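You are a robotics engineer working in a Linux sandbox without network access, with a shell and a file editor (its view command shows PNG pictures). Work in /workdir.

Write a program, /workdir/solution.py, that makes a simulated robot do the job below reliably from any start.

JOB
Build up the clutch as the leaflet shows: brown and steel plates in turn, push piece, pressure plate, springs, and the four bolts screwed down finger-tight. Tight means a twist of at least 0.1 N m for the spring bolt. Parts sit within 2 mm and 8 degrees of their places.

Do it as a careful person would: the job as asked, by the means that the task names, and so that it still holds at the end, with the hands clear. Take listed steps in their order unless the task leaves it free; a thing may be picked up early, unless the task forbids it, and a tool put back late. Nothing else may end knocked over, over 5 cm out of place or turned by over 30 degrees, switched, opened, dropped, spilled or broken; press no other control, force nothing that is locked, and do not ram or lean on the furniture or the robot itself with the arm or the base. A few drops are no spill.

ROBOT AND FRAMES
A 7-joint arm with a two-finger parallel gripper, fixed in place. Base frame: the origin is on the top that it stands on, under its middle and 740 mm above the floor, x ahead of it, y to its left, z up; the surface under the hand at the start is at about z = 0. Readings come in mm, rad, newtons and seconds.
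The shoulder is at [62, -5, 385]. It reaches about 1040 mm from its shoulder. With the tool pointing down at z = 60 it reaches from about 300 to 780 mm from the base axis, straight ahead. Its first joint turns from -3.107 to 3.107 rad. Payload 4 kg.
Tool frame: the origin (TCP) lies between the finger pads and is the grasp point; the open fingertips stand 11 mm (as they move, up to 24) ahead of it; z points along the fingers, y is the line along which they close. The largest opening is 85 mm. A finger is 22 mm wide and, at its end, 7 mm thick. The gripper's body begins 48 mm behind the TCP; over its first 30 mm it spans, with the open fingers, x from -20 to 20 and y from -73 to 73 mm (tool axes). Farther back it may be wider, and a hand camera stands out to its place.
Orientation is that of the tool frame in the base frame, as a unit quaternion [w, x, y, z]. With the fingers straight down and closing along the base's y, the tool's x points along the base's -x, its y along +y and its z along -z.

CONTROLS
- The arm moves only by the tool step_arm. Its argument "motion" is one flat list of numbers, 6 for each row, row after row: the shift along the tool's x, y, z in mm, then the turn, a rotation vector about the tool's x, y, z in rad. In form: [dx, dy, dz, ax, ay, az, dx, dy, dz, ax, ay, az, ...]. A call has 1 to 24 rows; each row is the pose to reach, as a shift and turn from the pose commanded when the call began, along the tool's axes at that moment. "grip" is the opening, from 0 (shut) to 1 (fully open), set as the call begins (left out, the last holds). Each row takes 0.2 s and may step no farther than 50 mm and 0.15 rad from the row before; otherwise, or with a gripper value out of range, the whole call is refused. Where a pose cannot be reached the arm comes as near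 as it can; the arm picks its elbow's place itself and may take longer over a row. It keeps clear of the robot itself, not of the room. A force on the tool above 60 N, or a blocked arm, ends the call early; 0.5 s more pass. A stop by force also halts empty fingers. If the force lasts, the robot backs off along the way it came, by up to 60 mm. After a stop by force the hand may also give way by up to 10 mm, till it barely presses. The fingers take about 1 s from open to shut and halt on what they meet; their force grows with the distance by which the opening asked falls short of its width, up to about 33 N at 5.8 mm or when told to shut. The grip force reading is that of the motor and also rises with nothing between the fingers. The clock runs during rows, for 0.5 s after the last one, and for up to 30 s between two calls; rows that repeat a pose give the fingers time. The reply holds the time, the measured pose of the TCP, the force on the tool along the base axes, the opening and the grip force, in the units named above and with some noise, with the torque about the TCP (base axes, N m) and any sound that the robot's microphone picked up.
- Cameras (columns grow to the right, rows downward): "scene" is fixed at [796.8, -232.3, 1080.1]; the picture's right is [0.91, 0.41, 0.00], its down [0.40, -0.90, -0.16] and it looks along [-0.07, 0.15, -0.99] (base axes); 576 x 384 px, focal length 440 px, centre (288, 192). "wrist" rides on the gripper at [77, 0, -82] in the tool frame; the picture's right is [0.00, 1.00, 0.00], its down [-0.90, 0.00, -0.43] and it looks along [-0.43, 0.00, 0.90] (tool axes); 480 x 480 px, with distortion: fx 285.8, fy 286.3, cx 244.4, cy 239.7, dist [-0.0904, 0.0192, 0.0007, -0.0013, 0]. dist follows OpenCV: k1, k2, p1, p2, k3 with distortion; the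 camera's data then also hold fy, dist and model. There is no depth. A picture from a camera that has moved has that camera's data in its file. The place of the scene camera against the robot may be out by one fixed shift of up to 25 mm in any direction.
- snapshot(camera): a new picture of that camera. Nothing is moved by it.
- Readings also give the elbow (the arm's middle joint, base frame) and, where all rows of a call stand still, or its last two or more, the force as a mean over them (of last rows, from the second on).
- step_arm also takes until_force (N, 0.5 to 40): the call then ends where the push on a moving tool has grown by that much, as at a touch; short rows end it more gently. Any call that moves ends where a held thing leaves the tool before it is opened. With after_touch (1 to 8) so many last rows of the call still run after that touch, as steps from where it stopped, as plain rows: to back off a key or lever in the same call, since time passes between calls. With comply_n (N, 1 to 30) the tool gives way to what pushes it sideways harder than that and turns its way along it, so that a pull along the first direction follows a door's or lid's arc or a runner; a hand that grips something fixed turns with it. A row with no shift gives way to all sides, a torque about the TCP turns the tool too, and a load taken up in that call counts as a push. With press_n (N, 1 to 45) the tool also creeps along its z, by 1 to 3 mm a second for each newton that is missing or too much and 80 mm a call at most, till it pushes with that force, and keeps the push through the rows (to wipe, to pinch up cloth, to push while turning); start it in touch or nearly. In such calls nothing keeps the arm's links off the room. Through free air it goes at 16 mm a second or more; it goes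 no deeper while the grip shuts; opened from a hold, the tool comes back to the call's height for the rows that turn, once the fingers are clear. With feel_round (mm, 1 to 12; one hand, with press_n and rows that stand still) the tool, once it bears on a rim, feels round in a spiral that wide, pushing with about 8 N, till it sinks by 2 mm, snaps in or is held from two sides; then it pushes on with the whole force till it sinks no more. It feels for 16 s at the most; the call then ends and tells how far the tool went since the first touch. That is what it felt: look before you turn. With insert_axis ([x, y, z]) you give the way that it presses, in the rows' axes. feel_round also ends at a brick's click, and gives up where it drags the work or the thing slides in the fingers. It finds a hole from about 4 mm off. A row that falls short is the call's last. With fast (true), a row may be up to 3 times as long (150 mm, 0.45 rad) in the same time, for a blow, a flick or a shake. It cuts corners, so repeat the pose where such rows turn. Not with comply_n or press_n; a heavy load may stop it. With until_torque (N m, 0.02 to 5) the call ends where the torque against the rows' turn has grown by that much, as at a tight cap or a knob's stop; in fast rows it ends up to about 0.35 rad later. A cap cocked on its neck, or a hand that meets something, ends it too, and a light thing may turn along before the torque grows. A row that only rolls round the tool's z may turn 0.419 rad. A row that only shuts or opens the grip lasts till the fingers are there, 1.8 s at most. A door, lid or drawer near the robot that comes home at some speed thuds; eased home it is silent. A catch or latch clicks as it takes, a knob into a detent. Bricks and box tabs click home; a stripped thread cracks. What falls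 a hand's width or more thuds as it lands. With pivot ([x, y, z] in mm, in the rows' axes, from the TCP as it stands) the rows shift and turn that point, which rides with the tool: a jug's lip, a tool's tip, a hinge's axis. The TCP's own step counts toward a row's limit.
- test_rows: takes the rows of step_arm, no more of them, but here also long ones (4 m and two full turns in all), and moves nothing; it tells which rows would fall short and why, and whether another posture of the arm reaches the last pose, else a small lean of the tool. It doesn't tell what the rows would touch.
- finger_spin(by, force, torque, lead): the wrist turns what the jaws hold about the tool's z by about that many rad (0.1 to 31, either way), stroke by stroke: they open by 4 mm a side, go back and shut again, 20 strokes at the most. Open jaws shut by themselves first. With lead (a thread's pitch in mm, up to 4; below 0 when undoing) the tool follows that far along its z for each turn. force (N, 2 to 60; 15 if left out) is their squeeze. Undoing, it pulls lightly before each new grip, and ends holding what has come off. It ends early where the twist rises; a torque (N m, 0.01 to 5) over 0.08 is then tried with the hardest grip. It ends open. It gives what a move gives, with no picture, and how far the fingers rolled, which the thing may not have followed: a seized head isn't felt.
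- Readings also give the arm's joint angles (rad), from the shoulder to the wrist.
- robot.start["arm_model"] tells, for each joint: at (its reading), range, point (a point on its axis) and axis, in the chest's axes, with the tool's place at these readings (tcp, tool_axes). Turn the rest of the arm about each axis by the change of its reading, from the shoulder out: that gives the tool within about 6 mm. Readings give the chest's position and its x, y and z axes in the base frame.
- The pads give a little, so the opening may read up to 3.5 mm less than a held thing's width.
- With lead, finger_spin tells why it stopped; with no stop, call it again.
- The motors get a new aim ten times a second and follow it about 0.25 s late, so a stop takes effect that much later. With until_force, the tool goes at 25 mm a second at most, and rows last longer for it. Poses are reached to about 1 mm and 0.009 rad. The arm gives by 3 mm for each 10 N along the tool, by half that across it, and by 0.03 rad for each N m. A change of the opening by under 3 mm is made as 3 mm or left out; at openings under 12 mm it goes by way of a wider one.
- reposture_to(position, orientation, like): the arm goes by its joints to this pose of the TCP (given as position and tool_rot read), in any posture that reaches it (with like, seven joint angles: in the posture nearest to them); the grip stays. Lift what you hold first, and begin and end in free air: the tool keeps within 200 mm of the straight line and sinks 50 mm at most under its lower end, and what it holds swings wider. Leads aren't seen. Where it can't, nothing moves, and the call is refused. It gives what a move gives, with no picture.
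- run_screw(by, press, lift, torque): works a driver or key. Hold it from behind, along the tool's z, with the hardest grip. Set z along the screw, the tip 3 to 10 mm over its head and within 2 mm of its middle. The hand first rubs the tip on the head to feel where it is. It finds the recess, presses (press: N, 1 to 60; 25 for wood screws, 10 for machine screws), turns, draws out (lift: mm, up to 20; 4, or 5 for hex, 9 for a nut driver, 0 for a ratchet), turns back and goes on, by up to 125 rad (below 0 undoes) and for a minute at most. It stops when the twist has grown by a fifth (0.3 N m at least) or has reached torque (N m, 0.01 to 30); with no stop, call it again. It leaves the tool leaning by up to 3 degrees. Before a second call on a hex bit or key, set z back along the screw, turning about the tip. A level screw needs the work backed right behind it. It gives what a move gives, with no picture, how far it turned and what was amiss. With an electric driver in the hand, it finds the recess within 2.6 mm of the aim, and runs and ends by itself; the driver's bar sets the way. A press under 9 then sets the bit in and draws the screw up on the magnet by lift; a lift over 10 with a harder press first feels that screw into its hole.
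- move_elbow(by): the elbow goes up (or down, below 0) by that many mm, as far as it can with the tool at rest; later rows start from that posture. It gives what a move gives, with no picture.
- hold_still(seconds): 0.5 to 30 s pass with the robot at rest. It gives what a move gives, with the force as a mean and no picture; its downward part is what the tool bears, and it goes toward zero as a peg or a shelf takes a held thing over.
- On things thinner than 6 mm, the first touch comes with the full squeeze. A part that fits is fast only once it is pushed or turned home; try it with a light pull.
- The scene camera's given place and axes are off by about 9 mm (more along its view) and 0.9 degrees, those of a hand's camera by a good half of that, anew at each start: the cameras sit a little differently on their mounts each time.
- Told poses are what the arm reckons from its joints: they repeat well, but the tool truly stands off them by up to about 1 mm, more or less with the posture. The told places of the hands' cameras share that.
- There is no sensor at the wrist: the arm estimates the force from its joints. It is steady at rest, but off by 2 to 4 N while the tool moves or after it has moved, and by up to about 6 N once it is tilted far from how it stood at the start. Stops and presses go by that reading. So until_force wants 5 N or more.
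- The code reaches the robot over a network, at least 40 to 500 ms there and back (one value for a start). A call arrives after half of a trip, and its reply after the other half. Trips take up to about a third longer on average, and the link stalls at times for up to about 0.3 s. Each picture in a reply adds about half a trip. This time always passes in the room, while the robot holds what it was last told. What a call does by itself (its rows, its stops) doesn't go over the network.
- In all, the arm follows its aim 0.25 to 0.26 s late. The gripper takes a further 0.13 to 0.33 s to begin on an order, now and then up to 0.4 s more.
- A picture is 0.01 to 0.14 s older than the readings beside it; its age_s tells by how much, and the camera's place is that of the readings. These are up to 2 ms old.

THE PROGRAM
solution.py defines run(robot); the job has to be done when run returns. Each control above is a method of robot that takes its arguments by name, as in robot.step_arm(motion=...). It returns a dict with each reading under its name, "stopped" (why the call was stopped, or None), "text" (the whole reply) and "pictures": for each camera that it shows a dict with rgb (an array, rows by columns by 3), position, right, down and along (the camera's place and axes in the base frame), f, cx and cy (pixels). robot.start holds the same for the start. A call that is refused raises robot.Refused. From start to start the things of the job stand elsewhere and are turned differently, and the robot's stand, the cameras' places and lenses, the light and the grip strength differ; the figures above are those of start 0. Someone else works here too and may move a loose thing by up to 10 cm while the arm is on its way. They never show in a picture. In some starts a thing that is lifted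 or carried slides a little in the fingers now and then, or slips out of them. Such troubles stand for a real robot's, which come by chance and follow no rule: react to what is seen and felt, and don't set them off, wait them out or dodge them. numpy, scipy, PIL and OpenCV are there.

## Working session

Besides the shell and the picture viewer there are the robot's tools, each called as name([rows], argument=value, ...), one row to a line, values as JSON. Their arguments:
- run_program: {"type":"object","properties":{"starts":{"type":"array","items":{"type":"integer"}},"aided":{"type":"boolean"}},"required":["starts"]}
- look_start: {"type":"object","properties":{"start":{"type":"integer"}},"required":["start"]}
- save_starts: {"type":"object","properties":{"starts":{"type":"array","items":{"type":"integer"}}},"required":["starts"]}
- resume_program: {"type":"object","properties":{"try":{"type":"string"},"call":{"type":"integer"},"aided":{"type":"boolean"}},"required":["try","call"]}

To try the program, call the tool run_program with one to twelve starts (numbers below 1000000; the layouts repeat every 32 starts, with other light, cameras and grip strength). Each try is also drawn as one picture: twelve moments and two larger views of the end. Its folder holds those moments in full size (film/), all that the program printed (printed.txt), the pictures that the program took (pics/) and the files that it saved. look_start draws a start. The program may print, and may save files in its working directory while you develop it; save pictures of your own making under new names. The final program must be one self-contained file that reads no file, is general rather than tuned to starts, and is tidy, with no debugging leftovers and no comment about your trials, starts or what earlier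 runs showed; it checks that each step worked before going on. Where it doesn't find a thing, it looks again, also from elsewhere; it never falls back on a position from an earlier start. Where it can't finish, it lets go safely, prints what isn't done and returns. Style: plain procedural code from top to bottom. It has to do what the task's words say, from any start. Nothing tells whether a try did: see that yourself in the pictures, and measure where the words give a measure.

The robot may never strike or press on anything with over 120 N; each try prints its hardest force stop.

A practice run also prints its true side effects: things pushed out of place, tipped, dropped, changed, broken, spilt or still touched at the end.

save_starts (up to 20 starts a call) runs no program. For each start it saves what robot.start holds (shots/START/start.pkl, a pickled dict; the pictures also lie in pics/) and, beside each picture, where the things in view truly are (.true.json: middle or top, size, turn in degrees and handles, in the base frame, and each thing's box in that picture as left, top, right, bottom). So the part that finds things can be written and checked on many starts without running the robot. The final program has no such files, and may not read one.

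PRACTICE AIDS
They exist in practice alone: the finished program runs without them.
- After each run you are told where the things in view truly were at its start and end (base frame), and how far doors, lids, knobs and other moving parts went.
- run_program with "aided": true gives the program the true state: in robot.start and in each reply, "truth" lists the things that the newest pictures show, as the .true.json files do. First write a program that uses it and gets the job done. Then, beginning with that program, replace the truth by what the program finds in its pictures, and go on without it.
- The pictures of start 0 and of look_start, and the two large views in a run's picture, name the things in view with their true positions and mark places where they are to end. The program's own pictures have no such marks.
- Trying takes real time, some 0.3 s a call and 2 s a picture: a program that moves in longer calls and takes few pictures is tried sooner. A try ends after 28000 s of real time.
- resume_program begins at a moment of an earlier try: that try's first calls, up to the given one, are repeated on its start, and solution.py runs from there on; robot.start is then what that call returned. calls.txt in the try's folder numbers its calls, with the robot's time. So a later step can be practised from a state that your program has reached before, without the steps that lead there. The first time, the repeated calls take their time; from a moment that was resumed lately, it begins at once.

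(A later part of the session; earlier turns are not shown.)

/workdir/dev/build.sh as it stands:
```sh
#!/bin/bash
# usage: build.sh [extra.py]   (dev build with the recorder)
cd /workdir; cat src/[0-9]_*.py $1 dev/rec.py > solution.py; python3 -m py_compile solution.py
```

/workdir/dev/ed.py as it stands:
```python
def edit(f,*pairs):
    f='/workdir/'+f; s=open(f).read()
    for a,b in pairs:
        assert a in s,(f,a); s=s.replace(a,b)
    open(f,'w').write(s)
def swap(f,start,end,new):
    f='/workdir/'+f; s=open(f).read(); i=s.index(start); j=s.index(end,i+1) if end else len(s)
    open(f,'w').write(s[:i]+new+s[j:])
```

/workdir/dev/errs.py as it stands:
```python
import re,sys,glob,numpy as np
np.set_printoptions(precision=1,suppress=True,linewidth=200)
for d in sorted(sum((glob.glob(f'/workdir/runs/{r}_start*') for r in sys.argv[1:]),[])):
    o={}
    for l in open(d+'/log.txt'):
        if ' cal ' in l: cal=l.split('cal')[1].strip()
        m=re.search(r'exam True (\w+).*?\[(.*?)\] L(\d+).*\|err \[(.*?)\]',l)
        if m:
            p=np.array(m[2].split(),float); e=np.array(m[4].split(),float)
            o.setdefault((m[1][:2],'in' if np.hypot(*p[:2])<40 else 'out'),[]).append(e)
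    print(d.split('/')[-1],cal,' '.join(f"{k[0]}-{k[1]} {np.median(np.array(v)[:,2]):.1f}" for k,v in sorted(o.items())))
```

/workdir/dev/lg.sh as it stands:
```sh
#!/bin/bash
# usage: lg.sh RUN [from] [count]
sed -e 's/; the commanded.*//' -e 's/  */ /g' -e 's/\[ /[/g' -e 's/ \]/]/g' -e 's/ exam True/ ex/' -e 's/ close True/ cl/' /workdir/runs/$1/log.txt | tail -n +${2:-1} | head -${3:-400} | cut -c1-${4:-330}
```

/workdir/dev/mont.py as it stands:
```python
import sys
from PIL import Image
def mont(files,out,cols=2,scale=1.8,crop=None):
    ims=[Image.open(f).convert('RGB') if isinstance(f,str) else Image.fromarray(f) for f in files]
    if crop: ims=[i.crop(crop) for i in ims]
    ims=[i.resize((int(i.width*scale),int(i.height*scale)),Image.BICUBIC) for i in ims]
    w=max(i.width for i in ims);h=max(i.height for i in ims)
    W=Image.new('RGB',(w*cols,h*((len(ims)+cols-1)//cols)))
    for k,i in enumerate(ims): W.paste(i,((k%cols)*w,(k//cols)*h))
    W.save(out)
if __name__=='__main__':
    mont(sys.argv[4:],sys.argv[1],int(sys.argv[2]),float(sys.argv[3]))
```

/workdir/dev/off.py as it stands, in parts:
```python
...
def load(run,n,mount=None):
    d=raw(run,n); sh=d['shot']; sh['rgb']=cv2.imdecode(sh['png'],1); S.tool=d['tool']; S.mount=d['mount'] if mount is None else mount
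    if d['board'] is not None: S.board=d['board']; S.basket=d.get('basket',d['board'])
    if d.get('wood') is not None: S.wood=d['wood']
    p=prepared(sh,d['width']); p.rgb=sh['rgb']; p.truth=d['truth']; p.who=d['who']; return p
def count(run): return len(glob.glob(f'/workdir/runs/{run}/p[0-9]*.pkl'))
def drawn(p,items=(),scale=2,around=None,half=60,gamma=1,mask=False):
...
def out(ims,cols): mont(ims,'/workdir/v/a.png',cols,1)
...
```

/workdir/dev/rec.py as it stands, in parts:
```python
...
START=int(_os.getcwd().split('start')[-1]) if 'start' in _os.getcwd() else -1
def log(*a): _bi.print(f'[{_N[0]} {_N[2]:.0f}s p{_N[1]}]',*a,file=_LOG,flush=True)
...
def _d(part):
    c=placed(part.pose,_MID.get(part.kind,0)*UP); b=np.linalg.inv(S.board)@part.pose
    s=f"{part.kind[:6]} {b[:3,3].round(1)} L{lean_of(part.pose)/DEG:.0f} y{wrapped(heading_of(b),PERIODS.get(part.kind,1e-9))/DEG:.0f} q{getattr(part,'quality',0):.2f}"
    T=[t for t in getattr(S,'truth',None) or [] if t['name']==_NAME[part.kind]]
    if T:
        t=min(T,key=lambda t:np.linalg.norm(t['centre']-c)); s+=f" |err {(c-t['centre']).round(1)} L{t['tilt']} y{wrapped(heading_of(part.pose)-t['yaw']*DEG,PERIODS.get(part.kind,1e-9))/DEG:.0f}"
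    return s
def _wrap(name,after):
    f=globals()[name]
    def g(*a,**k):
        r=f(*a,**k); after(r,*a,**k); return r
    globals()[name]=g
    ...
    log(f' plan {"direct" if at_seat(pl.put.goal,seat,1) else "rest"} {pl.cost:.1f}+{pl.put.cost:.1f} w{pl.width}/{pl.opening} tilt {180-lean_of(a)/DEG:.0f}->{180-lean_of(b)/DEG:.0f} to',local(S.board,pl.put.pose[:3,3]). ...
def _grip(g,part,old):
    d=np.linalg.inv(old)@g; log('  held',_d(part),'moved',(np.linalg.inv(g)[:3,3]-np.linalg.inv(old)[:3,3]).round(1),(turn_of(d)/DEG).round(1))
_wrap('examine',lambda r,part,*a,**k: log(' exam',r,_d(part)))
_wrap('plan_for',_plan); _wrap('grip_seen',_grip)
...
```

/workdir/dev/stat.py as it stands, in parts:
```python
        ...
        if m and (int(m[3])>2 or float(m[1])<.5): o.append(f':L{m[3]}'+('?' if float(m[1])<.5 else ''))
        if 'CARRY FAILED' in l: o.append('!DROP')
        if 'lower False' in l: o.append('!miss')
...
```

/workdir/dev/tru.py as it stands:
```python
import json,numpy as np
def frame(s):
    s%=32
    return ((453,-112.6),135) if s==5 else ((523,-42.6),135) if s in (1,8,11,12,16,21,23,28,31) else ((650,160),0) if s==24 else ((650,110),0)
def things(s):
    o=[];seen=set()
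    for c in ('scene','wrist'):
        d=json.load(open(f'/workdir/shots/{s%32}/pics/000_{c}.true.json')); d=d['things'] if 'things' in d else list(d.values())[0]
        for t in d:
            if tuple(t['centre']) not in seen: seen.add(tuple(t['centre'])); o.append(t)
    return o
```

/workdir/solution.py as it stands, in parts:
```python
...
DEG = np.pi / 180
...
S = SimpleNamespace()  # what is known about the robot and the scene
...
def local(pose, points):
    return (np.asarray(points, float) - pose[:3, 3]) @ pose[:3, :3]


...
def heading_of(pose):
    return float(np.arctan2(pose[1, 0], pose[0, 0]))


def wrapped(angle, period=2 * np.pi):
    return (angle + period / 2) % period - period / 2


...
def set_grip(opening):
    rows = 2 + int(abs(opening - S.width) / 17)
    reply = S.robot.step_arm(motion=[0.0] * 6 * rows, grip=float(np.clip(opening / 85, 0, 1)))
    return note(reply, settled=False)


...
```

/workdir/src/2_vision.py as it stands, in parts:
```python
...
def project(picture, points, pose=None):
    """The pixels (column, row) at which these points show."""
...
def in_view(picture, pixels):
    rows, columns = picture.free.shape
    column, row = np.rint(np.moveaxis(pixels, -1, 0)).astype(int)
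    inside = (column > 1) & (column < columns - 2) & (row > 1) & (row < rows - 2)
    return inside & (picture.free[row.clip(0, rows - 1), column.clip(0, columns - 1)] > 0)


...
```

```bash
cd /workdir; export OMP_NUM_THREADS=1; cat >> dev/rec.py <<'E'
# ---- dev: forced drops, to practise recovery (starts 1000..1999 only)
import random as _rnd
_R=_rnd.Random(START); _move=move; _DROPS={}
_CH={'friction plate':.35,'steel plate':.45,'pressure plate':.5,'push piece':.7,'spring':.3,'bolt':.3}
def move(goal,step=40.0,via=(),**o):
    f=_sys._getframe(1)
    if 1000<=START<2000 and f.f_code.co_name=='carry' and len(via)>4 and _DROPS.get(len(S.fitted),0)<1:
        _DROPS[len(S.fitted)]=1; part=f.f_locals['part']
        if _R.random()<_CH[part.kind]:
            P=[*via,goal]; k=min(len(P)-1,int(len(P)*_R.random()**1.3*1.1)); _move(P[k],step,via=P[:k]); set_grip(S.width+6)
            log('  FORCED DROP',part.kind,local(S.board,(S.tool@np.linalg.inv(f.f_locals['grip']))[:3,3]).round()); return 'dropped'
    return _move(goal,step,via,**o)
_fb=follow_basket
def follow_basket(p):
    b=S.basket; _fb(p)
    if S.basket is not b: log('  BASKET',local(S.board,S.basket[:3,3])[:2],round(wrapped(heading_of(S.basket)-heading_of(S.board))/DEG,1))
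    elif S.basket_in_doubt: log('  BASKET UNSEEN')
_wrap('put_back',lambda r,*a: log('  PUT_BACK'))
E
python3 - <<'E'
exec(open('/workdir/dev/ed.py').read())
edit('dev/rec.py',("def _grip(g,part,old):\n","def _grip(g,part,old):\n    if g is None: return log('  held UNCLEAR',_d(part))\n"))
edit('dev/stat.py',("        if 'CARRY FAILED' in l","        if 'FORCED' in l: o.append('!F')\n        if 'PUT_BACK' in l: o.append('!back')\n        if 'BASKET' in l: o.append(' bk?' if 'UNSEEN' in l else ' BK')\n        if 'CARRY FAILED' in l"),("[:520]","[:700]"))
E
ALL=1 python3 dev/t_plan.py 014_start2 015_start8 | grep -v "spring\|bolt"; python3 dev/t_hand.py 021_start{0,2,16,27,9} | cut -c1-120; dev/build.sh; python3 -m pyflakes solution.py 2>/dev/null | head
```

```text
014_start2
 fricti [-180 -148   24] L0 0.3s cost 0.3+2.7 w21 tilt 0->0 q [0.  0.4 1.7] [0.  1.  1.4] z 79.2
 steel  [ 179 -147   25] L0 0.3s cost 2.6+4.3 w15.5 tilt 20->20 q [ 0.1  0.7 -0.2] [ 0.4  1.1 -1.9] z 88.2
 fricti [-330 -148   25] L0 0.4s cost 2.5+2.5 w21 tilt 20->20 q [0.1 0.4 0. ] [0.4 1.  0.9] z 77.7
 steel  [ 330 -147   23] L0 0.2s cost 4.1+5.8 w15.5 tilt 42->42 q [-0.2  0.4  0.3] [-1.2  0.8  2.4] z 90.3
 fricti [-180    8   24] L0 0.3s cost 3.2+1.6 w21 tilt 0->0 q [-0.   0.4 -0.7] [-0.   0.9 -0.3] z 79.2
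 steel  [329   9  24] L0 0.2s cost 5.9+5.2 w15.5 tilt 42->42 q [-0.4  0.4  0.5] [-1.2  0.8  2.4] z 90.3
 fricti [-330    8   25] L0 0.3s cost 1.3+2.3 w21 tilt 20->20 q [0.6 0.5 0.3] [0.3 1.3 1.1] z 82.7
 push p [ -74 -112   28] L0 0.2s cost 0.3+0.7 w11.7 tilt 0->0 q [-0.   0.6 -0.1] [-0.   0.9 -0.2] z 67.4
 pressu [179   8  23] L0 0.2s cost 2.3+1.5 w25.5 tilt 10->10 q [-0.   1.1  0.1] [-0.   0.6  0.1] z 85.9
015_start8
 fricti [-180 -147   23] L0 0.3s cost 0.2+2.8 w21 tilt 0->0 q [0.  1.  0.8] [0.  0.5 0.8] z 78.9
 steel  [ 180 -148   24] L0 0.5s cost 1.4+3.9 w15.5 tilt 20->20 q [0.1 1.1 0.2] [0.4 1.  0.8] z 87.9
 fricti [-330 -147   24] L0 0.4s cost 3.1+3.4 w21 tilt 20->20 q [ 0.1  0.8 -0.4] [-0.8  0.4  1.9] z 76.1
 steel  [ 330 -148   23] L0 0.5s cost 1.3+3.3 w15.5 tilt 20->20 q [0. 1. 0.] [0.2 1.  0.3] z 87.9
 fricti [-180    8   24] L0 0.3s cost 3.1+1.7 w21 tilt 0->0 q [-0.   0.7 -0.7] [-0.   0.5 -0.6] z 78.9
 steel  [330   8  23] L0 0.3s cost 1.7+3.0 w15.5 tilt 20->20 q [0.  0.6 0. ] [-0.1  1.1 -0.2] z 87.9
 fricti [-330    8   25] L0 0.3s cost 0.9+1.6 w21 tilt 10->10 q [-0.2  1.  -1.9] [-0.1  0.7 -0.4] z 78.9
 push p [   0 -110   29] L0 0.3s cost 0.3+0.9 w11.7 tilt 0->0 q [-0.   0.7 -0. ] [-0.   0.6 -0.7] z 67.1
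 pressu [180   8  22] L0 0.3s cost 1.0+1.6 w25.5 tilt 10->10 q [0.  0.4 0. ] [0.1 0.9 0.3] z 86.0
start0 24 frict was 0.62 [1.4 1.  2.3] now q 0.66 [1.1 0.4 2.5] L2/0 y-0 0.3s
start0 31 steel was 0.11 [  3.1 -12.3  10.6] now q 0.14 [  2.1 -11.5   9.8] L0/15 y13 0.3s
start0 32 steel was 0.39 [ 2.  -7.6 13.2] now q 0.24 [  0.8 -10.1  10.8] L0/14 y14 0.3s
start0 33 steel was 0.45 [ 1.9 -0.2  9.8] now q 0.22 [  1.  -10.   10.8] L1/14 y14 0.3s
start0 34 steel was 0.41 [-1.3  1.   8.8] now q 0.26 [-1.7  8.4 10.5] L34/17 y-15 0.3s
start0 35 steel was 0.41 [-1.1  0.7  8. ] now q 0.37 [5.4 6.5 9.4] L33/14 y-14 0.3s
start0 36 steel was 0.39 [4.5 3.5 1.3] now q 0.18 [8.5 3.4 9. ] L29/11 y14 0.3s
start0 37 steel was 0.43 [5.4 3.1 1. ] now q 0.26 [11.2  3.4  8.4] L20/5 y14 0.3s
start0 41 steel was 0.08 [12.9  3.8 13.1] now q 0.07 [13.2  2.9 13. ] L0/16 y12 0.3s
start0 42 steel was 0.15 [-57.9  12.7  43.6] now q 0.12 [-56.7  12.9  43.5] L0/107 y15 0.3s
start0 43 steel was 0.14 [-57.5  12.5  44.4] now q 0.13 [-56.5  12.4  44.2] L0/107 y-14 0.3s
start0 44 steel was 0.15 [-58.6  12.4  45.3] now q 0.17 [-57.6  12.6  45.1] L1/107 y14 0.3s
start0 45 steel was 0.16 [-58.2  12.4  44.9] now q 0.15 [-57.1  12.9  44.9] L1/108 y15 0.3s
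start0 46 steel was 0.16 [-58.2  12.4  44.9] now q 0.11 [-57.2  12.9  44.9] L0/108 y14 0.3s
start2 39 frict was 0.6 [-0.8  3.1  0.8] now q 0.53 [-0.5  1.6  0.7] L1/0 y-0 0.3s
start2 52 frict was 0.18 [-1.1 -1.  10.6] now q 0.21 [-0.9 -1.2 10.4] L0/9 y-0 0.3s
start2 53 frict was 0.6 [ 0.7 -0.3  1.8] now q 0.84 [-0.1 -0.3  0.3] L10/10 y-0 0.3s
start16 33 steel was 0.66 [-1.1  0.4  2.2] now q 0.58 [-2.3  0.3 -0.4] L2/0 y-0 0.3s
start16 34 steel was 0.64 [0.  0.2 2.2] now q 0.55 [-0.1 -0.1 -0.1] L2/0 y-2 0.3s
start16 57 frict was 0.48 [-1.1  0.7 -1.1] now q 0.25 [-3.7  6.6  6.5] L0/15 y8 0.3s
start16 58 frict was 0.38 [-2.6  2.  -1.6] now q 0.51 [-1.   0.9  1.8] L2/4 y1 0.3s
start16 64 steel was 0.55 [-1.2 -0.9  1. ] now q 0.54 [-0.3  0.   1.8] L9/8 y3 0.3s
start16 65 steel was 0.59 [-1.4 -0.4  0.2] now q 0.43 [-0.7  0.7  0.8] L1/0 y2 0.3s
start27 31 steel was 0.16 [ 2.7 -9.4  9.9] now q 0.19 [ 2.4 -8.5  9.8] L0/15 y-12 0.3s
start27 32 steel was 0.4 [  2.2 -12.    8.4] now q 0.25 [  0.8 -10.5  10.2] L0/13 y13 0.3s
start27 33 steel was 0.44 [ 6.3 -8.8 15.5] now q 0.29 [ 4.3 -7.1 13.3] L13/15 y15 0.3s
start27 34 steel was 0.44 [ 6.4 -8.8 15.6] now q 0.41 [ 4.3 -7.2 13.4] L13/15 y-14 0.3s
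start27 35 steel was 0.43 [13.1 -6.2  8.8] now q 0.16 [10.1 -5.6 15.5] L23/14 y12 0.3s
start27 36 steel was 0.45 [ 19.4 -11.3   6.4] now q 0.51 [ 3.  -0.5 10.2] L7/14 y12 0.3s
start27 37 steel was 0.48 [  7.7 -18.4   2.5] now q 0.21 [ 2.  -0.6  9.8] L4/12 y12 0.3s
start27 38 steel was 0.42 [  7.8 -18.2   3.4] now q 0.35 [ 2.1 -1.  11.3] L4/12 y12 0.3s
start27 39 steel was 0.43 [  7.9 -18.2   3.4] now q 0.29 [ 2.  -0.9 11.1] L4/12 y13 0.3s
start27 40 steel was 0.39 [  7.9 -18.2   3.4] now q 0.29 [ 2.1 -0.9 11.2] L4/12 y13 0.3s
start27 61 frict was 0.66 [3.2 2.4 0.9] now q 0.65 [2.9 2.1 0.7] L1/0 y1 0.3s
start27 62 frict was 0.56 [-0.4  3.5  0.9] now q 0.61 [-0.3  3.   0.8] L0/0 y-0 0.3s
start27 89 frict was 0.66 [0.8 0.8 1.2] now q 0.53 [0.4 0.7 1.2] L1/0 y-0 0.3s
start9 38 frict was 0.67 [2.2 0.7 0.3] now q 0.69 [2.3 0.5 0.3] L1/0 y1 0.3s
```

run_program(starts=[0,2,16,27,1,1027,1032,1035,1028,1034], aided=true)

```text
start 0: the program ran to its end; ended at 1744 s after 617 calls; force stops 0; side effects: none; picture: runs/022_start0/film.png
truly, at the start (base frame, mm): friction plate middle [470.0, -38.0, 24.0], turned 0.0 degrees; steel clutch plate middle [830.0, -38.0, 23.0], turned 7.0 degrees; friction plate middle [320.0, -38.0, 24.0], turned 14.0 degrees; steel clutch plate middle [980.0, -38.0, 23.0], turned 21.0 degrees; friction plate middle [470.0, 118.0, 24.0], turned 28.0 degrees; steel clutch plate middle [980.0, 118.0, 23.0], turned 35.0 degrees; friction plate middle [320.0, 118.0, 24.0], turned 42.0 degrees; brass push piece middle [650.0, 0.0, 31.0], turned 0.0 degrees; pressure plate middle [830.0, 118.0, 34.0], turned 0.0 degrees; clutch spring middle [575.0, -42.0, 25.0], turned 0.0 degrees; clutch spring middle [744.0, -6.0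, 25.0], turned 93.0 degrees; clutch spring middle [686.0, -68.0, 25.0], turned 44.0 degrees; clutch spring middle [728.0, -56.0, 25.0], turned 164.0 degrees; spring bolt middle [676.0, -139.0, 13.0], turned -80.0 degrees; spring bolt middle [630.0, -95.0, 27.0], turned 0.0 degrees; spring bolt middle [561.0, -126.0, 13.0], turned -149.0 degrees
truly, at the end (base frame, mm): friction plate middle [651.0, 110.0, 58.0], turned 45.0 degrees; friction plate middle [650.0, 110.0, 64.0], turned 45.0 degrees; brass push piece middle [650.0, 109.0, 67.0], turned -1.0 degrees; pressure plate middle [649.0, 109.0, 77.0], turned 0.0 degrees; clutch spring middle [632.0, 91.0, 86.0], turned -3.0 degrees; clutch spring middle [668.0, 91.0, 86.0], turned 119.0 degrees; clutch spring middle [633.0, 128.0, 86.0], turned -158.0 degrees; spring bolt middle [632.0, 92.0, 97.0], turned -79.0 degrees; spring bolt middle [668.0, 128.0, 97.0], turned 39.0 degrees; spring bolt middle [632.0, 128.0, 97.0], turned -163.0 degrees; spring bolt middle [668.0, 92.0, 97.0], turned 57.0 degrees; clutch basket middle [650.0, 110.0, 55.0], turned 0.0 degrees; clutch parts board middle [650.0, 40.0, 14.0], turned 0.0 degrees; clutch leaflet middle [796.0, 328.0, 133.0], turned 0.0 degrees
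The clutch is built up and its four bolts are finger-tight.

start 2: the program ran to its end; ended at 1852 s after 718 calls; force stops 0; side effects: none; picture: runs/022_start2/film.png
truly, at the start (base frame, mm): friction plate middle [470.0, -38.0, 24.0], turned 0.0 degrees; steel clutch plate middle [830.0, -38.0, 23.0], turned 7.0 degrees; friction plate middle [320.0, -38.0, 24.0], turned 14.0 degrees; steel clutch plate middle [980.0, -38.0, 23.0], turned 21.0 degrees; friction plate middle [470.0, 118.0, 24.0], turned 28.0 degrees; steel clutch plate middle [980.0, 118.0, 23.0], turned 35.0 degrees; friction plate middle [320.0, 118.0, 24.0], turned 42.0 degrees; brass push piece middle [577.0, -2.0, 30.0], turned -175.0 degrees; pressure plate middle [830.0, 118.0, 34.0], turned 0.0 degrees; clutch spring middle [585.0, -58.0, 25.0], turned 135.0 degrees; clutch spring middle [625.0, -42.0, 25.0], turned 50.0 degrees; clutch spring middle [675.0, -42.0, 25.0], turned 100.0 degrees; clutch spring middle [721.0, -64.0, 25.0], turned 63.0 degrees; spring bolt middle [579.0, -147.0, 11.0], turned 173.0 degrees; spring bolt middle [764.0, -137.0, 11.0], turned 161.0 degrees; spring bolt middle [629.0, -94.0, 27.0], turned 3.0 degrees
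truly, at the end (base frame, mm): friction plate middle [650.0, 110.0, 64.0], turned 45.0 degrees; brass push piece middle [650.0, 109.0, 67.0], turned -167.0 degrees; pressure plate middle [650.0, 109.0, 77.0], turned 0.0 degrees; clutch spring middle [632.0, 128.0, 86.0], turned 157.0 degrees; clutch spring middle [631.0, 92.0, 86.0], turned 57.0 degrees; clutch spring middle [667.0, 127.0, 86.0], turned 111.0 degrees; clutch spring middle [667.0, 92.0, 86.0], turned 37.0 degrees; spring bolt middle [668.0, 127.0, 97.0], turned -110.0 degrees; spring bolt middle [632.0, 127.0, 97.0], turned 17.0 degrees; spring bolt middle [632.0, 91.0, 97.0], turned -91.0 degrees; spring bolt middle [668.0, 91.0, 97.0], turned 53.0 degrees; clutch basket middle [650.0, 109.0, 55.0], turned 0.0 degrees; clutch parts board middle [650.0, 40.0, 14.0], turned 0.0 degrees; clutch leaflet middle [772.0, 346.0, 133.0], turned -8.0 degrees
The clutch is built up and its four bolts are finger-tight.

start 16: the program ran to its end; ended at 1905 s after 774 calls; force stops 0; side effects: none; picture: runs/022_start16/film.png
truly, at the start (base frame, mm): friction plate middle [755.0, -65.0, 24.0], turned 135.0 degrees; steel clutch plate middle [501.0, 190.0, 23.0], turned 142.0 degrees; friction plate middle [861.0, -171.0, 24.0], turned 149.0 degrees; steel clutch plate middle [395.0, 296.0, 23.0], turned 156.0 degrees; friction plate middle [645.0, -175.0, 24.0], turned 163.0 degrees; steel clutch plate middle [284.0, 185.0, 23.0], turned 170.0 degrees; friction plate middle [751.0, -281.0, 24.0], turned 177.0 degrees; brass push piece middle [637.0, -13.0, 30.0], turned 113.0 degrees; pressure plate middle [390.0, 79.0, 34.0], turned 135.0 degrees; clutch spring middle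 [684.0, 12.0, 25.0], turned 135.0 degrees; clutch spring middle [648.0, 47.0, 25.0], turned -175.0 degrees; clutch spring middle [581.0, 131.0, 25.0], turned -50.0 degrees; clutch spring middle [538.0, 87.0, 25.0], turned 72.0 degrees; spring bolt middle [760.0, 14.0, 25.0], turned -138.0 degrees; spring bolt middle [593.0, 235.0, 13.0], turned 8.0 degrees; spring bolt middle [672.0, 161.0, 13.0], turned -68.0 degrees
truly, at the end (base frame, mm): friction plate middle [523.0, -42.0, 64.0], turned -90.0 degrees; brass push piece middle [524.0, -43.0, 67.0], turned 61.0 degrees; pressure plate middle [523.0, -43.0, 77.0], turned 135.0 degrees; clutch spring middle [498.0, -43.0, 86.0], turned 173.0 degrees; clutch spring middle [523.0, -68.0, 86.0], turned -67.0 degrees; clutch spring middle [523.0, -17.0, 86.0], turned 61.0 degrees; spring bolt middle [523.0, -68.0, 97.0], turned -179.0 degrees; spring bolt middle [523.0, -17.0, 97.0], turned 0.0 degrees; spring bolt middle [498.0, -42.0, 97.0], turned -33.0 degrees; spring bolt middle [549.0, -42.0, 97.0], turned -3.0 degrees; clutch basket middle [523.0, -42.0, 55.0], turned 135.0 degrees; clutch parts board middle [573.0, 7.0, 14.0], turned 135.0 degrees; clutch leaflet middle [309.0, -207.0, 133.0], turned 148.0 degrees
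The clutch is built up and its four bolts are finger-tight.

start 27: the program ran to its end; ended at 1929 s after 759 calls; force stops 0; side effects: none; picture: runs/022_start27/film.png
truly, at the start (base frame, mm): friction plate middle [470.0, -38.0, 24.0], turned 0.0 degrees; steel clutch plate middle [830.0, -38.0, 23.0], turned 7.0 degrees; friction plate middle [320.0, -38.0, 24.0], turned 14.0 degrees; steel clutch plate middle [980.0, -38.0, 23.0], turned 21.0 degrees; friction plate middle [470.0, 118.0, 24.0], turned 28.0 degrees; steel clutch plate middle [980.0, 118.0, 23.0], turned 35.0 degrees; friction plate middle [320.0, 118.0, 24.0], turned 42.0 degrees; brass push piece middle [667.0, 14.0, 30.0], turned 88.0 degrees; pressure plate middle [830.0, 118.0, 34.0], turned 0.0 degrees; clutch spring middle [709.0, 3.0, 25.0], turned 46.0 degrees; clutch spring middle [625.0, -42.0, 25.0], turned 50.0 degrees; clutch spring middle [749.0, 61.0, 25.0], turned 102.0 degrees; clutch spring middle [725.0, -42.0, 25.0], turned 150.0 degrees; spring bolt middle [628.0, -138.0, 13.0], turned 44.0 degrees; spring bolt middle [630.0, -95.0, 27.0], turned 0.0 degrees; spring bolt middle [753.0, -126.0, 13.0], turned 20.0 degrees
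truly, at the end (base frame, mm): friction plate middle [651.0, 110.0, 48.0], turned 0.0 degrees; friction plate middle [650.0, 110.0, 53.0], turned 90.0 degrees; friction plate middle [650.0, 110.0, 58.0], turned 45.0 degrees; friction plate middle [650.0, 110.0, 64.0], turned 45.0 degrees; brass push piece middle [650.0, 110.0, 67.0], turned 147.0 degrees; pressure plate middle [650.0, 110.0, 77.0], turned -1.0 degrees; clutch spring middle [633.0, 128.0, 86.0], turned 56.0 degrees; clutch spring middle [669.0, 128.0, 86.0], turned 54.0 degrees; clutch spring middle [668.0, 92.0, 86.0], turned 123.0 degrees; clutch spring middle [632.0, 92.0, 86.0], turned 155.0 degrees; spring bolt middle [632.0, 92.0, 97.0], turned 74.0 degrees; spring bolt middle [668.0, 128.0, 97.0], turned 47.0 degrees; spring bolt middle [632.0, 128.0, 97.0], turned 25.0 degrees; spring bolt middle [668.0, 92.0, 97.0], turned 77.0 degrees; clutch basket middle [650.0, 110.0, 55.0], turned 0.0 degrees; clutch parts board middle [650.0, 40.0, 14.0], turned 0.0 degrees
The clutch is built up and its four bolts are finger-tight.

start 1: the program ran to its end; ended at 1735 s after 682 calls; force stops 0; side effects: none; picture: runs/022_start1/film.png
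truly, at the start (base frame, mm): friction plate middle [755.0, -65.0, 24.0], turned 135.0 degrees; steel clutch plate middle [501.0, 190.0, 23.0], turned 142.0 degrees; friction plate middle [861.0, -171.0, 24.0], turned 149.0 degrees; steel clutch plate middle [394.0, 296.0, 23.0], turned 156.0 degrees; friction plate middle [645.0, -175.0, 24.0], turned 163.0 degrees; steel clutch plate middle [284.0, 185.0, 23.0], turned 170.0 degrees; friction plate middle [751.0, -281.0, 24.0], turned 177.0 degrees; brass push piece middle [601.0, 36.0, 31.0], turned 135.0 degrees; pressure plate middle [390.0, 79.0, 34.0], turned 135.0 degrees; clutch spring middle [684.0, 12.0, 25.0], turned 135.0 degrees; clutch spring middle [648.0, 48.0, 25.0], turned -175.0 degrees; clutch spring middle [613.0, 83.0, 25.0], turned -125.0 degrees; clutch spring middle [556.0, 108.0, 25.0], turned -73.0 degrees; spring bolt middle [769.0, 48.0, 13.0], turned -150.0 degrees; spring bolt middle [813.0, 12.0, 13.0], turned -24.0 degrees; spring bolt middle [642.0, 187.0, 13.0], turned -160.0 degrees
truly, at the end (base frame, mm): friction plate middle [523.0, -42.0, 64.0], turned -180.0 degrees; brass push piece middle [524.0, -42.0, 67.0], turned 84.0 degrees; pressure plate middle [524.0, -42.0, 77.0], turned 135.0 degrees; clutch spring middle [523.0, -68.0, 86.0], turned 132.0 degrees; clutch spring middle [498.0, -42.0, 86.0], turned -176.0 degrees; clutch spring middle [524.0, -17.0, 86.0], turned -68.0 degrees; spring bolt middle [523.0, -68.0, 97.0], turned -165.0 degrees; spring bolt middle [523.0, -17.0, 97.0], turned -15.0 degrees; spring bolt middle [549.0, -42.0, 97.0], turned -176.0 degrees; spring bolt middle [498.0, -42.0, 97.0], turned 158.0 degrees; clutch basket middle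 [523.0, -42.0, 55.0], turned 135.0 degrees; clutch parts board middle [573.0, 7.0, 14.0], turned 135.0 degrees; clutch leaflet middle [308.0, -217.0, 133.0], turned 131.0 degrees
The clutch is built up and its four bolts are finger-tight.

start 1027: the program ran to its end; ended at 767 s after 386 calls; force stops 0; side effects: none; picture: runs/022_start1027/film.png
truly, at the start (base frame, mm): friction plate middle [470.0, -38.0, 24.0], turned 0.0 degrees; steel clutch plate middle [830.0, -38.0, 23.0], turned 7.0 degrees; friction plate middle [320.0, -38.0, 24.0], turned 14.0 degrees; steel clutch plate middle [980.0, -38.0, 23.0], turned 21.0 degrees; friction plate middle [470.0, 118.0, 24.0], turned 28.0 degrees; steel clutch plate middle [980.0, 118.0, 23.0], turned 35.0 degrees; friction plate middle [320.0, 118.0, 24.0], turned 42.0 degrees; brass push piece middle [650.0, 0.0, 31.0], turned 0.0 degrees; pressure plate middle [830.0, 118.0, 34.0], turned 0.0 degrees; clutch spring middle [575.0, -42.0, 25.0], turned 0.0 degrees; clutch spring middle [625.0, -42.0, 25.0], turned 50.0 degrees; clutch spring middle [675.0, -42.0, 25.0], turned 100.0 degrees; clutch spring middle [725.0, -42.0, 25.0], turned 150.0 degrees; spring bolt middle [696.0, -138.0, 13.0], turned 61.0 degrees; spring bolt middle [478.0, -127.0, 13.0], turned -120.0 degrees; spring bolt middle [670.0, -95.0, 27.0], turned 0.0 degrees
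truly, at the end (base frame, mm): friction plate middle [650.0, 110.0, 53.0], turned 90.0 degrees; steel clutch plate middle [650.0, 110.0, 56.0], turned -29.0 degrees; friction plate middle [650.0, 110.0, 59.0], turned 45.0 degrees; steel clutch plate middle [791.0, 110.0, 33.0], turned -2.0 degrees; friction plate middle [320.0, 118.0, 24.0], turned 42.0 degrees; brass push piece middle [650.0, 0.0, 31.0], turned 0.0 degrees; pressure plate middle [830.0, 118.0, 34.0], turned 0.0 degrees; clutch spring middle [575.0, -42.0, 25.0], turned 0.0 degrees; clutch spring middle [625.0, -42.0, 25.0], turned 50.0 degrees; clutch spring middle [675.0, -42.0, 25.0], turned 100.0 degrees; clutch spring middle [725.0, -42.0, 25.0], turned 150.0 degrees; spring bolt middle [696.0, -138.0, 13.0], turned 61.0 degrees; spring bolt middle [478.0, -127.0, 13.0], turned -120.0 degrees; spring bolt middle [670.0, -95.0, 27.0], turned 0.0 degrees; spring bolt middle [553.0, -136.0, 13.0], turned -157.0 degrees; clutch basket middle [650.0, 110.0, 55.0], turned 0.0 degrees
Not finished: no loose steel plate was found. Still to be fitted: 1 x pressure plate, 1 x friction plate, 1 x steel plate, 4 x spring, 1 x push piece, 4 x bolt.

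start 1032: the program ran to its end; ended at 846 s after 581 calls; force stops 0; side effects: none; picture: runs/022_start1032/film.png
truly, at the start (base frame, mm): friction plate middle [755.0, -65.0, 24.0], turned 135.0 degrees; steel clutch plate middle [501.0, 190.0, 23.0], turned 142.0 degrees; friction plate middle [861.0, -171.0, 24.0], turned 149.0 degrees; steel clutch plate middle [395.0, 296.0, 23.0], turned 156.0 degrees; friction plate middle [645.0, -175.0, 24.0], turned 163.0 degrees; steel clutch plate middle [284.0, 185.0, 23.0], turned 170.0 degrees; friction plate middle [751.0, -281.0, 24.0], turned 177.0 degrees; brass push piece middle [601.0, 35.0, 31.0], turned 135.0 degrees; pressure plate middle [390.0, 79.0, 34.0], turned 135.0 degrees; clutch spring middle [684.0, 12.0, 25.0], turned 135.0 degrees; clutch spring middle [648.0, 47.0, 25.0], turned -175.0 degrees; clutch spring middle [613.0, 83.0, 25.0], turned -125.0 degrees; clutch spring middle [578.0, 118.0, 25.0], turned -75.0 degrees; spring bolt middle [852.0, -19.0, 13.0], turned 0.0 degrees; spring bolt middle [699.0, 124.0, 13.0], turned -50.0 degrees; spring bolt middle [589.0, 228.0, 13.0], turned 156.0 degrees
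truly, at the end (base frame, mm): friction plate middle [523.0, -43.0, 48.0], turned 135.0 degrees; friction plate middle [523.0, -42.0, 53.0], turned -135.0 degrees; friction plate middle [523.0, -42.0, 59.0], turned 180.0 degrees; steel clutch plate middle [523.0, -42.0, 62.0], turned -165.0 degrees; friction plate middle [524.0, -42.0, 64.0], turned -180.0 degrees; brass push piece middle [613.0, 10.0, 21.0], turned -61.0 degrees; pressure plate middle [390.0, 79.0, 34.0], turned 135.0 degrees; clutch spring middle [684.0, 12.0, 25.0], turned 135.0 degrees; clutch spring middle [648.0, 47.0, 25.0], turned -175.0 degrees; clutch spring middle [613.0, 83.0, 25.0], turned -125.0 degrees; clutch spring middle [578.0, 118.0, 25.0], turned -75.0 degrees; spring bolt middle [852.0, -19.0, 13.0], turned 0.0 degrees; spring bolt middle [699.0, 124.0, 13.0], turned -50.0 degrees; spring bolt middle [589.0, 228.0, 13.0], turned 156.0 degrees; spring bolt middle [791.0, 42.0, 13.0], turned -144.0 degrees; clutch basket middle [523.0, -42.0, 55.0], turned 135.0 degrees
Not finished: a push piece could not be brought to its seat. Still to be fitted: 1 x pressure plate, 4 x spring, 1 x push piece, 4 x bolt.

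start 1035: the program ran to its end; ended at 2292 s after 996 calls; force stops 0; side effects: none; picture: runs/022_start1035/film.png
truly, at the start (base frame, mm): friction plate middle [755.0, -65.0, 24.0], turned 135.0 degrees; steel clutch plate middle [501.0, 190.0, 23.0], turned 142.0 degrees; friction plate middle [861.0, -171.0, 24.0], turned 149.0 degrees; steel clutch plate middle [394.0, 296.0, 23.0], turned 156.0 degrees; friction plate middle [645.0, -175.0, 24.0], turned 163.0 degrees; steel clutch plate middle [284.0, 185.0, 23.0], turned 170.0 degrees; friction plate middle [751.0, -281.0, 24.0], turned 177.0 degrees; brass push piece middle [664.0, -33.0, 30.0], turned -104.0 degrees; pressure plate middle [390.0, 79.0, 34.0], turned 135.0 degrees; clutch spring middle [684.0, 12.0, 25.0], turned 135.0 degrees; clutch spring middle [648.0, 48.0, 25.0], turned -175.0 degrees; clutch spring middle [613.0, 83.0, 25.0], turned -125.0 degrees; clutch spring middle [578.0, 118.0, 25.0], turned -75.0 degrees; spring bolt middle [711.0, 60.0, 27.0], turned 135.0 degrees; spring bolt middle [682.0, 89.0, 27.0], turned 135.0 degrees; spring bolt middle [660.0, 152.0, 13.0], turned -65.0 degrees
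truly, at the end (base frame, mm): friction plate middle [524.0, -42.0, 64.0], turned -180.0 degrees; brass push piece middle [523.0, -42.0, 67.0], turned -148.0 degrees; pressure plate middle [524.0, -42.0, 77.0], turned 135.0 degrees; clutch spring middle [499.0, -43.0, 86.0], turned 179.0 degrees; clutch spring middle [524.0, -17.0, 86.0], turned 82.0 degrees; clutch spring middle [523.0, -67.0, 86.0], turned -111.0 degrees; spring bolt middle [549.0, -42.0, 97.0], turned 94.0 degrees; spring bolt middle [523.0, -17.0, 97.0], turned 21.0 degrees; spring bolt middle [498.0, -42.0, 97.0], turned -72.0 degrees; spring bolt middle [523.0, -68.0, 97.0], turned -91.0 degrees; clutch basket middle [523.0, -42.0, 55.0], turned 135.0 degrees; clutch parts board middle [573.0, 7.0, 14.0], turned 135.0 degrees; clutch leaflet middle [324.0, -188.0, 133.0], turned 139.0 degrees
The clutch is built up and its four bolts are finger-tight.

start 1028: the program ran to its end; ended at 2059 s after 799 calls; force stops 0; side effects: none; picture: runs/022_start1028/film.png
truly, at the start (base frame, mm): friction plate middle [470.0, -38.0, 24.0], turned 0.0 degrees; steel clutch plate middle [830.0, -38.0, 23.0], turned 7.0 degrees; friction plate middle [320.0, -38.0, 24.0], turned 14.0 degrees; steel clutch plate middle [980.0, -38.0, 23.0], turned 21.0 degrees; friction plate middle [470.0, 118.0, 24.0], turned 28.0 degrees; steel clutch plate middle [980.0, 118.0, 23.0], turned 35.0 degrees; friction plate middle [320.0, 118.0, 24.0], turned 42.0 degrees; brass push piece middle [609.0, 6.0, 30.0], turned 42.0 degrees; pressure plate middle [830.0, 118.0, 34.0], turned 0.0 degrees; clutch spring middle [575.0, -42.0, 25.0], turned 0.0 degrees; clutch spring middle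 [625.0, -60.0, 25.0], turned -86.0 degrees; clutch spring middle [665.0, -57.0, 25.0], turned -135.0 degrees; clutch spring middle [740.0, -26.0, 25.0], turned -131.0 degrees; spring bolt middle [625.0, -132.0, 13.0], turned -103.0 degrees; spring bolt middle [630.0, -95.0, 27.0], turned 0.0 degrees; spring bolt middle [753.0, -134.0, 13.0], turned 152.0 degrees
truly, at the end (base frame, mm): friction plate middle [650.0, 110.0, 58.0], turned 45.0 degrees; friction plate middle [650.0, 110.0, 64.0], turned 44.0 degrees; brass push piece middle [650.0, 110.0, 67.0], turned 34.0 degrees; pressure plate middle [650.0, 109.0, 77.0], turned 90.0 degrees; clutch spring middle [632.0, 129.0, 86.0], turned 46.0 degrees; clutch spring middle [632.0, 92.0, 86.0], turned -74.0 degrees; clutch spring middle [667.0, 128.0, 86.0], turned -130.0 degrees; clutch spring middle [668.0, 92.0, 86.0], turned -86.0 degrees; spring bolt middle [632.0, 128.0, 97.0], turned -98.0 degrees; spring bolt middle [668.0, 128.0, 97.0], turned 19.0 degrees; spring bolt middle [668.0, 92.0, 97.0], turned 147.0 degrees; spring bolt middle [632.0, 92.0, 97.0], turned 67.0 degrees; clutch basket middle [650.0, 110.0, 55.0], turned 0.0 degrees; clutch parts board middle [650.0, 40.0, 14.0], turned 0.0 degrees; clutch leaflet middle [756.0, 337.0, 133.0], turned 3.0 degrees
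The clutch is built up and its four bolts are finger-tight.

start 1034: the program ran to its end; ended at 1156 s after 676 calls; force stops 0; side effects: none; picture: runs/022_start1034/film.png
truly, at the start (base frame, mm): friction plate middle [470.0, -38.0, 24.0], turned 0.0 degrees; steel clutch plate middle [830.0, -38.0, 23.0], turned 7.0 degrees; friction plate middle [320.0, -38.0, 24.0], turned 14.0 degrees; steel clutch plate middle [980.0, -38.0, 23.0], turned 21.0 degrees; friction plate middle [470.0, 118.0, 24.0], turned 28.0 degrees; steel clutch plate middle [980.0, 118.0, 23.0], turned 35.0 degrees; friction plate middle [320.0, 118.0, 24.0], turned 42.0 degrees; brass push piece middle [650.0, 0.0, 31.0], turned 0.0 degrees; pressure plate middle [830.0, 118.0, 34.0], turned 0.0 degrees; clutch spring middle [575.0, -42.0, 25.0], turned 0.0 degrees; clutch spring middle [609.0, -52.0, 25.0], turned -176.0 degrees; clutch spring middle [675.0, -42.0, 25.0], turned 100.0 degrees; clutch spring middle [733.0, -4.0, 25.0], turned 130.0 degrees; spring bolt middle [643.0, -136.0, 13.0], turned -10.0 degrees; spring bolt middle [607.0, -129.0, 13.0], turned -179.0 degrees; spring bolt middle [543.0, -131.0, 13.0], turned 95.0 degrees
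truly, at the end (base frame, mm): friction plate middle [650.0, 109.0, 48.0], turned 0.0 degrees; friction plate middle [650.0, 110.0, 53.0], turned 45.0 degrees; friction plate middle [650.0, 110.0, 59.0], turned 45.0 degrees; steel clutch plate middle [650.0, 110.0, 62.0], turned 120.0 degrees; friction plate middle [650.0, 110.0, 64.0], turned 45.0 degrees; brass push piece middle [628.0, 20.0, 21.0], turned -97.0 degrees; pressure plate middle [830.0, 118.0, 34.0], turned 0.0 degrees; clutch spring middle [575.0, -42.0, 25.0], turned 0.0 degrees; clutch spring middle [609.0, -52.0, 25.0], turned -176.0 degrees; clutch spring middle [675.0, -42.0, 25.0], turned 100.0 degrees; clutch spring middle [733.0, -4.0, 25.0], turned 130.0 degrees; spring bolt middle [643.0, -136.0, 13.0], turned -10.0 degrees; spring bolt middle [607.0, -129.0, 13.0], turned -179.0 degrees; spring bolt middle [543.0, -131.0, 13.0], turned 95.0 degrees; spring bolt middle [762.0, -101.0, 23.0], turned 67.0 degrees; clutch parts board middle [650.0, 40.0, 14.0], turned 0.0 degrees
Not finished: a push piece could not be brought to its seat. Still to be fitted: 1 x pressure plate, 4 x spring, 1 x push piece, 4 x bolt.
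```

```bash
cd /workdir; python3 dev/stat.py 022; python3 dev/errs.py 022 | cut -c1-170
```

```text
022_start0:  F0:L3!slide T10 F30 T42 F0 T49 F10 u0 P10 s0x4 b0!loose b0x3 bk?
022_start1:  F0 T20 F20 T20 F0 T20 F0 u0 P10 s1 s0x3!DROP SV s0 b0!loose b4!loose b0 b10
022_start1027:  F0!F!DROP SV!slide T10 F30 T42!DROP SV T42:L3:L12?!back T42 F0 T42!F!DROP SV ?ex SV ?ex SV ?ex ***FAIL
022_start1028:  F0 T10!F!DROP SV T10:L39 F30!F!DROP SV T42 F0 T42 F30!F!DROP SV F10 u0 P20 s0x3 s1 b0!F!DROP SV b0!loose b0x3!F!DROP SV b0
022_start1032:  F0 T20 F20 T20!F!DROP SV T12:L7 F0:L3 T20!F!DROP SV T14:L7 F0!F!DROP SV F0 u0!F!DROP SV NONEx13 ***FAIL
022_start1034:  F0:L3 T10 F30!F!DROP SV F12:L7 T41!F!DROP SV T22:L8 F0:L3 T42!F!DROP SV T34:L7 F10!F!DROP SV F10!DROP SV F10 u0!F!DROP SV NONEx13 ***FAIL
022_start1035:  F0 T20 F20 T20!F!DROP SV T20 F0 T20 F0!F!DROP SV F10:L0? u0!F!DROP SV u0 P10 s2!F!DROP SV s0x3 s28 b4!F!DROP SV b5!loose b0!F!DROP!loose ?ex b0!F!DROP SV b0 r0* r12* r0
022_start16:  F0 T20 F20 T20 F0 T20 F10 u0 P10 s0x4 b0!loose r12* r12!loose r36* r12* r24* r0 b0 bk?
022_start2:  F0:L3 T20 F30 T42 F0 T42:L4 F30:L3:L4 u0 P10 s0x4 r36* b53 b0 k12* r12* r12 b0
022_start27:  F0:L4 T10 F30 T41 F0:L4 T42!DROP SV T44:L6?:L3 T6:L24 F10!DROP SV F0 u8 P10 s0x4 b0!loose b3!loose b0x2!loose
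022_start0 [650.48 109.53  -0.65] 0.04 bo-out -0.8 fr-in 0.7 fr-out -0.5 pr-in 0.4 pr-out 0.6 pu-in -0.5 pu-out 0.1 sp-in 0.3 sp-out -0.4 st-in 0.2 st-out 0.1
022_start1 [523.54 -41.47  -0.56] 134.97 bo-out -0.6 fr-in 0.0 fr-out -0.8 pr-in -0.2 pr-out 0.2 pu-in -1.1 pu-out -1.5 sp-in 0.1 sp-out -0.2 st-in -0.6 st-out -0.8
022_start1027 [650.09 109.9   -0.26] 0.0 fr-in 0.4 fr-out -0.2 st-in 0.0 st-out -0.2
022_start1028 [650.25 110.01  -0.35] -0.11 bo-out -0.5 fr-in 0.3 fr-out -0.4 pr-in 0.0 pr-out 0.3 pu-in -1.0 pu-out -1.3 sp-in 0.3 sp-out 0.1 st-in -0.3 st-out 0.0
022_start1032 [523.96 -41.91  -0.26] 134.97 fr-in 0.1 fr-out -0.5 pu-out -0.3 st-in -0.8 st-out -0.5
022_start1034 [649.57 110.47  -0.46] 0.06 fr-in 0.7 fr-out 0.1 pu-out 0.1 st-in 0.2 st-out 0.2
022_start1035 [523.57 -42.16   0.04] 134.97 bo-in 5.6 bo-out 0.4 fr-in 0.7 fr-out 0.0 pr-in 0.9 pr-out 0.9 pu-in 0.3 pu-out -0.9 sp-in 0.8 sp-out 0.5 st-in 0.2 st-out 0.1
022_start16 [523.06 -41.79  -0.45] 135.09 bo-out -0.2 fr-in -0.1 fr-out -0.3 pr-in 0.4 pr-out 0.5 pu-in -0.1 pu-out -0.9 sp-in 0.4 sp-out -0.8 st-in 0.2 st-out -0.7
022_start2 [649.1  109.49  -0.46] 0.03 bo-out -0.3 fr-in 0.3 fr-out -0.5 pr-in 0.0 pr-out -0.4 pu-in -0.9 pu-out -1.5 sp-in 1.1 sp-out -0.1 st-in -0.7 st-out -0.9
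022_start27 [650.16 110.5    0.04] 0.09 bo-out -0.3 fr-in 1.1 fr-out -0.1 pr-in 1.1 pr-out 0.9 pu-in -0.3 pu-out -0.6 sp-in 0.4 sp-out -0.1 st-in 0.3 st-out 0.6
```

```bash
cd /workdir; dev/lg.sh 022_start1032 1 400 400 | grep -A4 "FORCED DROP push" | cut -c1-330; dev/lg.sh 022_start1034 1 400 400 | grep -A3 "FORCED DROP push" | cut -c1-330; dev/lg.sh 022_start1027 1 400 400 | tail -11 | cut -c1-330
```

```text
[424 648s p115] FORCED DROP push piece [-0. -73. 100.]
[424 648s p115] CARRY FAILED push p [-0.2 -73.2 99.7] L0 y0 q0.82 |err [-25.1 -25.3 69.6] L0 y0
[444 671s p124] SURVEY pr(180,8,21) sp(-25,-152,24) sp(-75,-152,25) sp(75,-152,25) sp(25,-152,24) pu(-26,-100,21 L102) bo(-130,-249,15) bo(145,-238,13) bo(-6,-242,14) bo(-217,-249,15)
[451 697s p127] ex push p [-25.9 -99.3 21.1] L102 y0 q0.50 |err [0.6 0.2 -0.3] L101 y0
[454 702s p128] plan NONE
[515 912s p149] FORCED DROP push piece [0. -92. 68.]
[515 912s p149] CARRY FAILED push p [0.2 -91.6 67.6] L0 y0 q0.80 |err [-0.2 18.9 37.3] L0 y0
[538 942s p159] SURVEY pr(180,8,22) sp(-42,-162,26) sp(-75,-152,25) sp(25,-152,26) sp(83,-114,25) pu(-21,-90,20 L94) bo(-7,-246,15) bo(-43,-239,15) bo(-107,-241,15) bo(113,-210,22 L113)
[545 971s p162] ex push p [-21.1 -89.8 21.6] L102 y0 q0.48 |err [-0.5 0.9 -0.1] L101 y-0
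[312 575s p93] held steel [330. 8.2 45.6] L1 y5 q0.82 |err [0.1 1.1 0.3] L0 y-0 moved [0.3 0.4 0.] [0.8 0.1 0.9]
[314 580s p93] FORCED DROP steel plate [144. 7. 92.]
[314 580s p93] CARRY FAILED steel [144.3 6.9 92.2] L1 y-3 q0.82 |err [144.4 6.8 36.] L0 y-4
[337 614s p103] SURVEY pr(180,8,22) fr(-330,8,24) sp(75,-152,25) sp(25,-152,25) sp(-25,-152,25) sp(-75,-152,25) pu(-0,-110,29) bo(-97,-246,15 L4) bo(46,-248,15) bo(20,-204,29 L7) bo(-172,-238,15)
[341 638s p105] exam False steel [-0. 0. 61.6] L0 y0 q0.39 |err [0.1 -0.1 5.4] L0 y-1
[359 672s p114] SURVEY pr(180,8,22) fr(-330,8,23) sp(75,-152,25) sp(25,-152,26) sp(-25,-152,25) sp(-75,-152,25) pu(0,-110,30) bo(46,-248,15) bo(-172,-237,15) bo(-97,-246,14) bo(20,-205,29)
[363 699s p116] exam False steel [-0. 0. 61.6] L0 y0 q0.37 |err [0.1 -0.1 5.4] L0 y-1
[381 734s p125] SURVEY pr(180,8,22) fr(-330,8,23) sp(25,-152,25) sp(75,-152,25) sp(-25,-152,25) sp(-75,-152,25) pu(0,-110,29) bo(-172,-237,15) bo(46,-248,14) bo(-97,-246,16) bo(20,-204,30)
[385 761s p127] exam False steel [-0. 0. 61.6] L0 y0 q0.36 |err [0.1 -0.1 5.4] L0 y-1
[385 761s p127] PRINT Not finished: no loose steel plate was found. Still to be fitted: 1 x pressure plate, 1 x friction plate, 1 x steel plate, 4 x spring, 1 x push piece, 4 x bolt.
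[386 767s p127] cpu 146 MB 385
```

```bash
cd /workdir; export OMP_NUM_THREADS=1; cat > /tmp/a.py <<'E'
exec(open('/workdir/dev/off.py').read())
ims=[]
for r,pt in(('022_start1032',(613,10,21)),('022_start1034',(628,20,21))):
    n=count(r)-1
    for k in (n,n-1): p=load(r,k); ims.append(drawn(p,[],2,pt,100))
r='022_start1027'; c=[]
for k in range(count(r)-30,count(r)):
    p=load(r,k); c.append((np.linalg.norm((p.pose[:3,3]-(791,110,33))[:2])+999*(not in_view(p,project(p,np.array([791,110,33.])))),k))
for _,k in sorted(c)[:2]: ims.append(drawn(load(r,k),[],2,(791,110,33),100))
out(ims,3)
E
python3 /tmp/a.py
```

```text
(no output)
```

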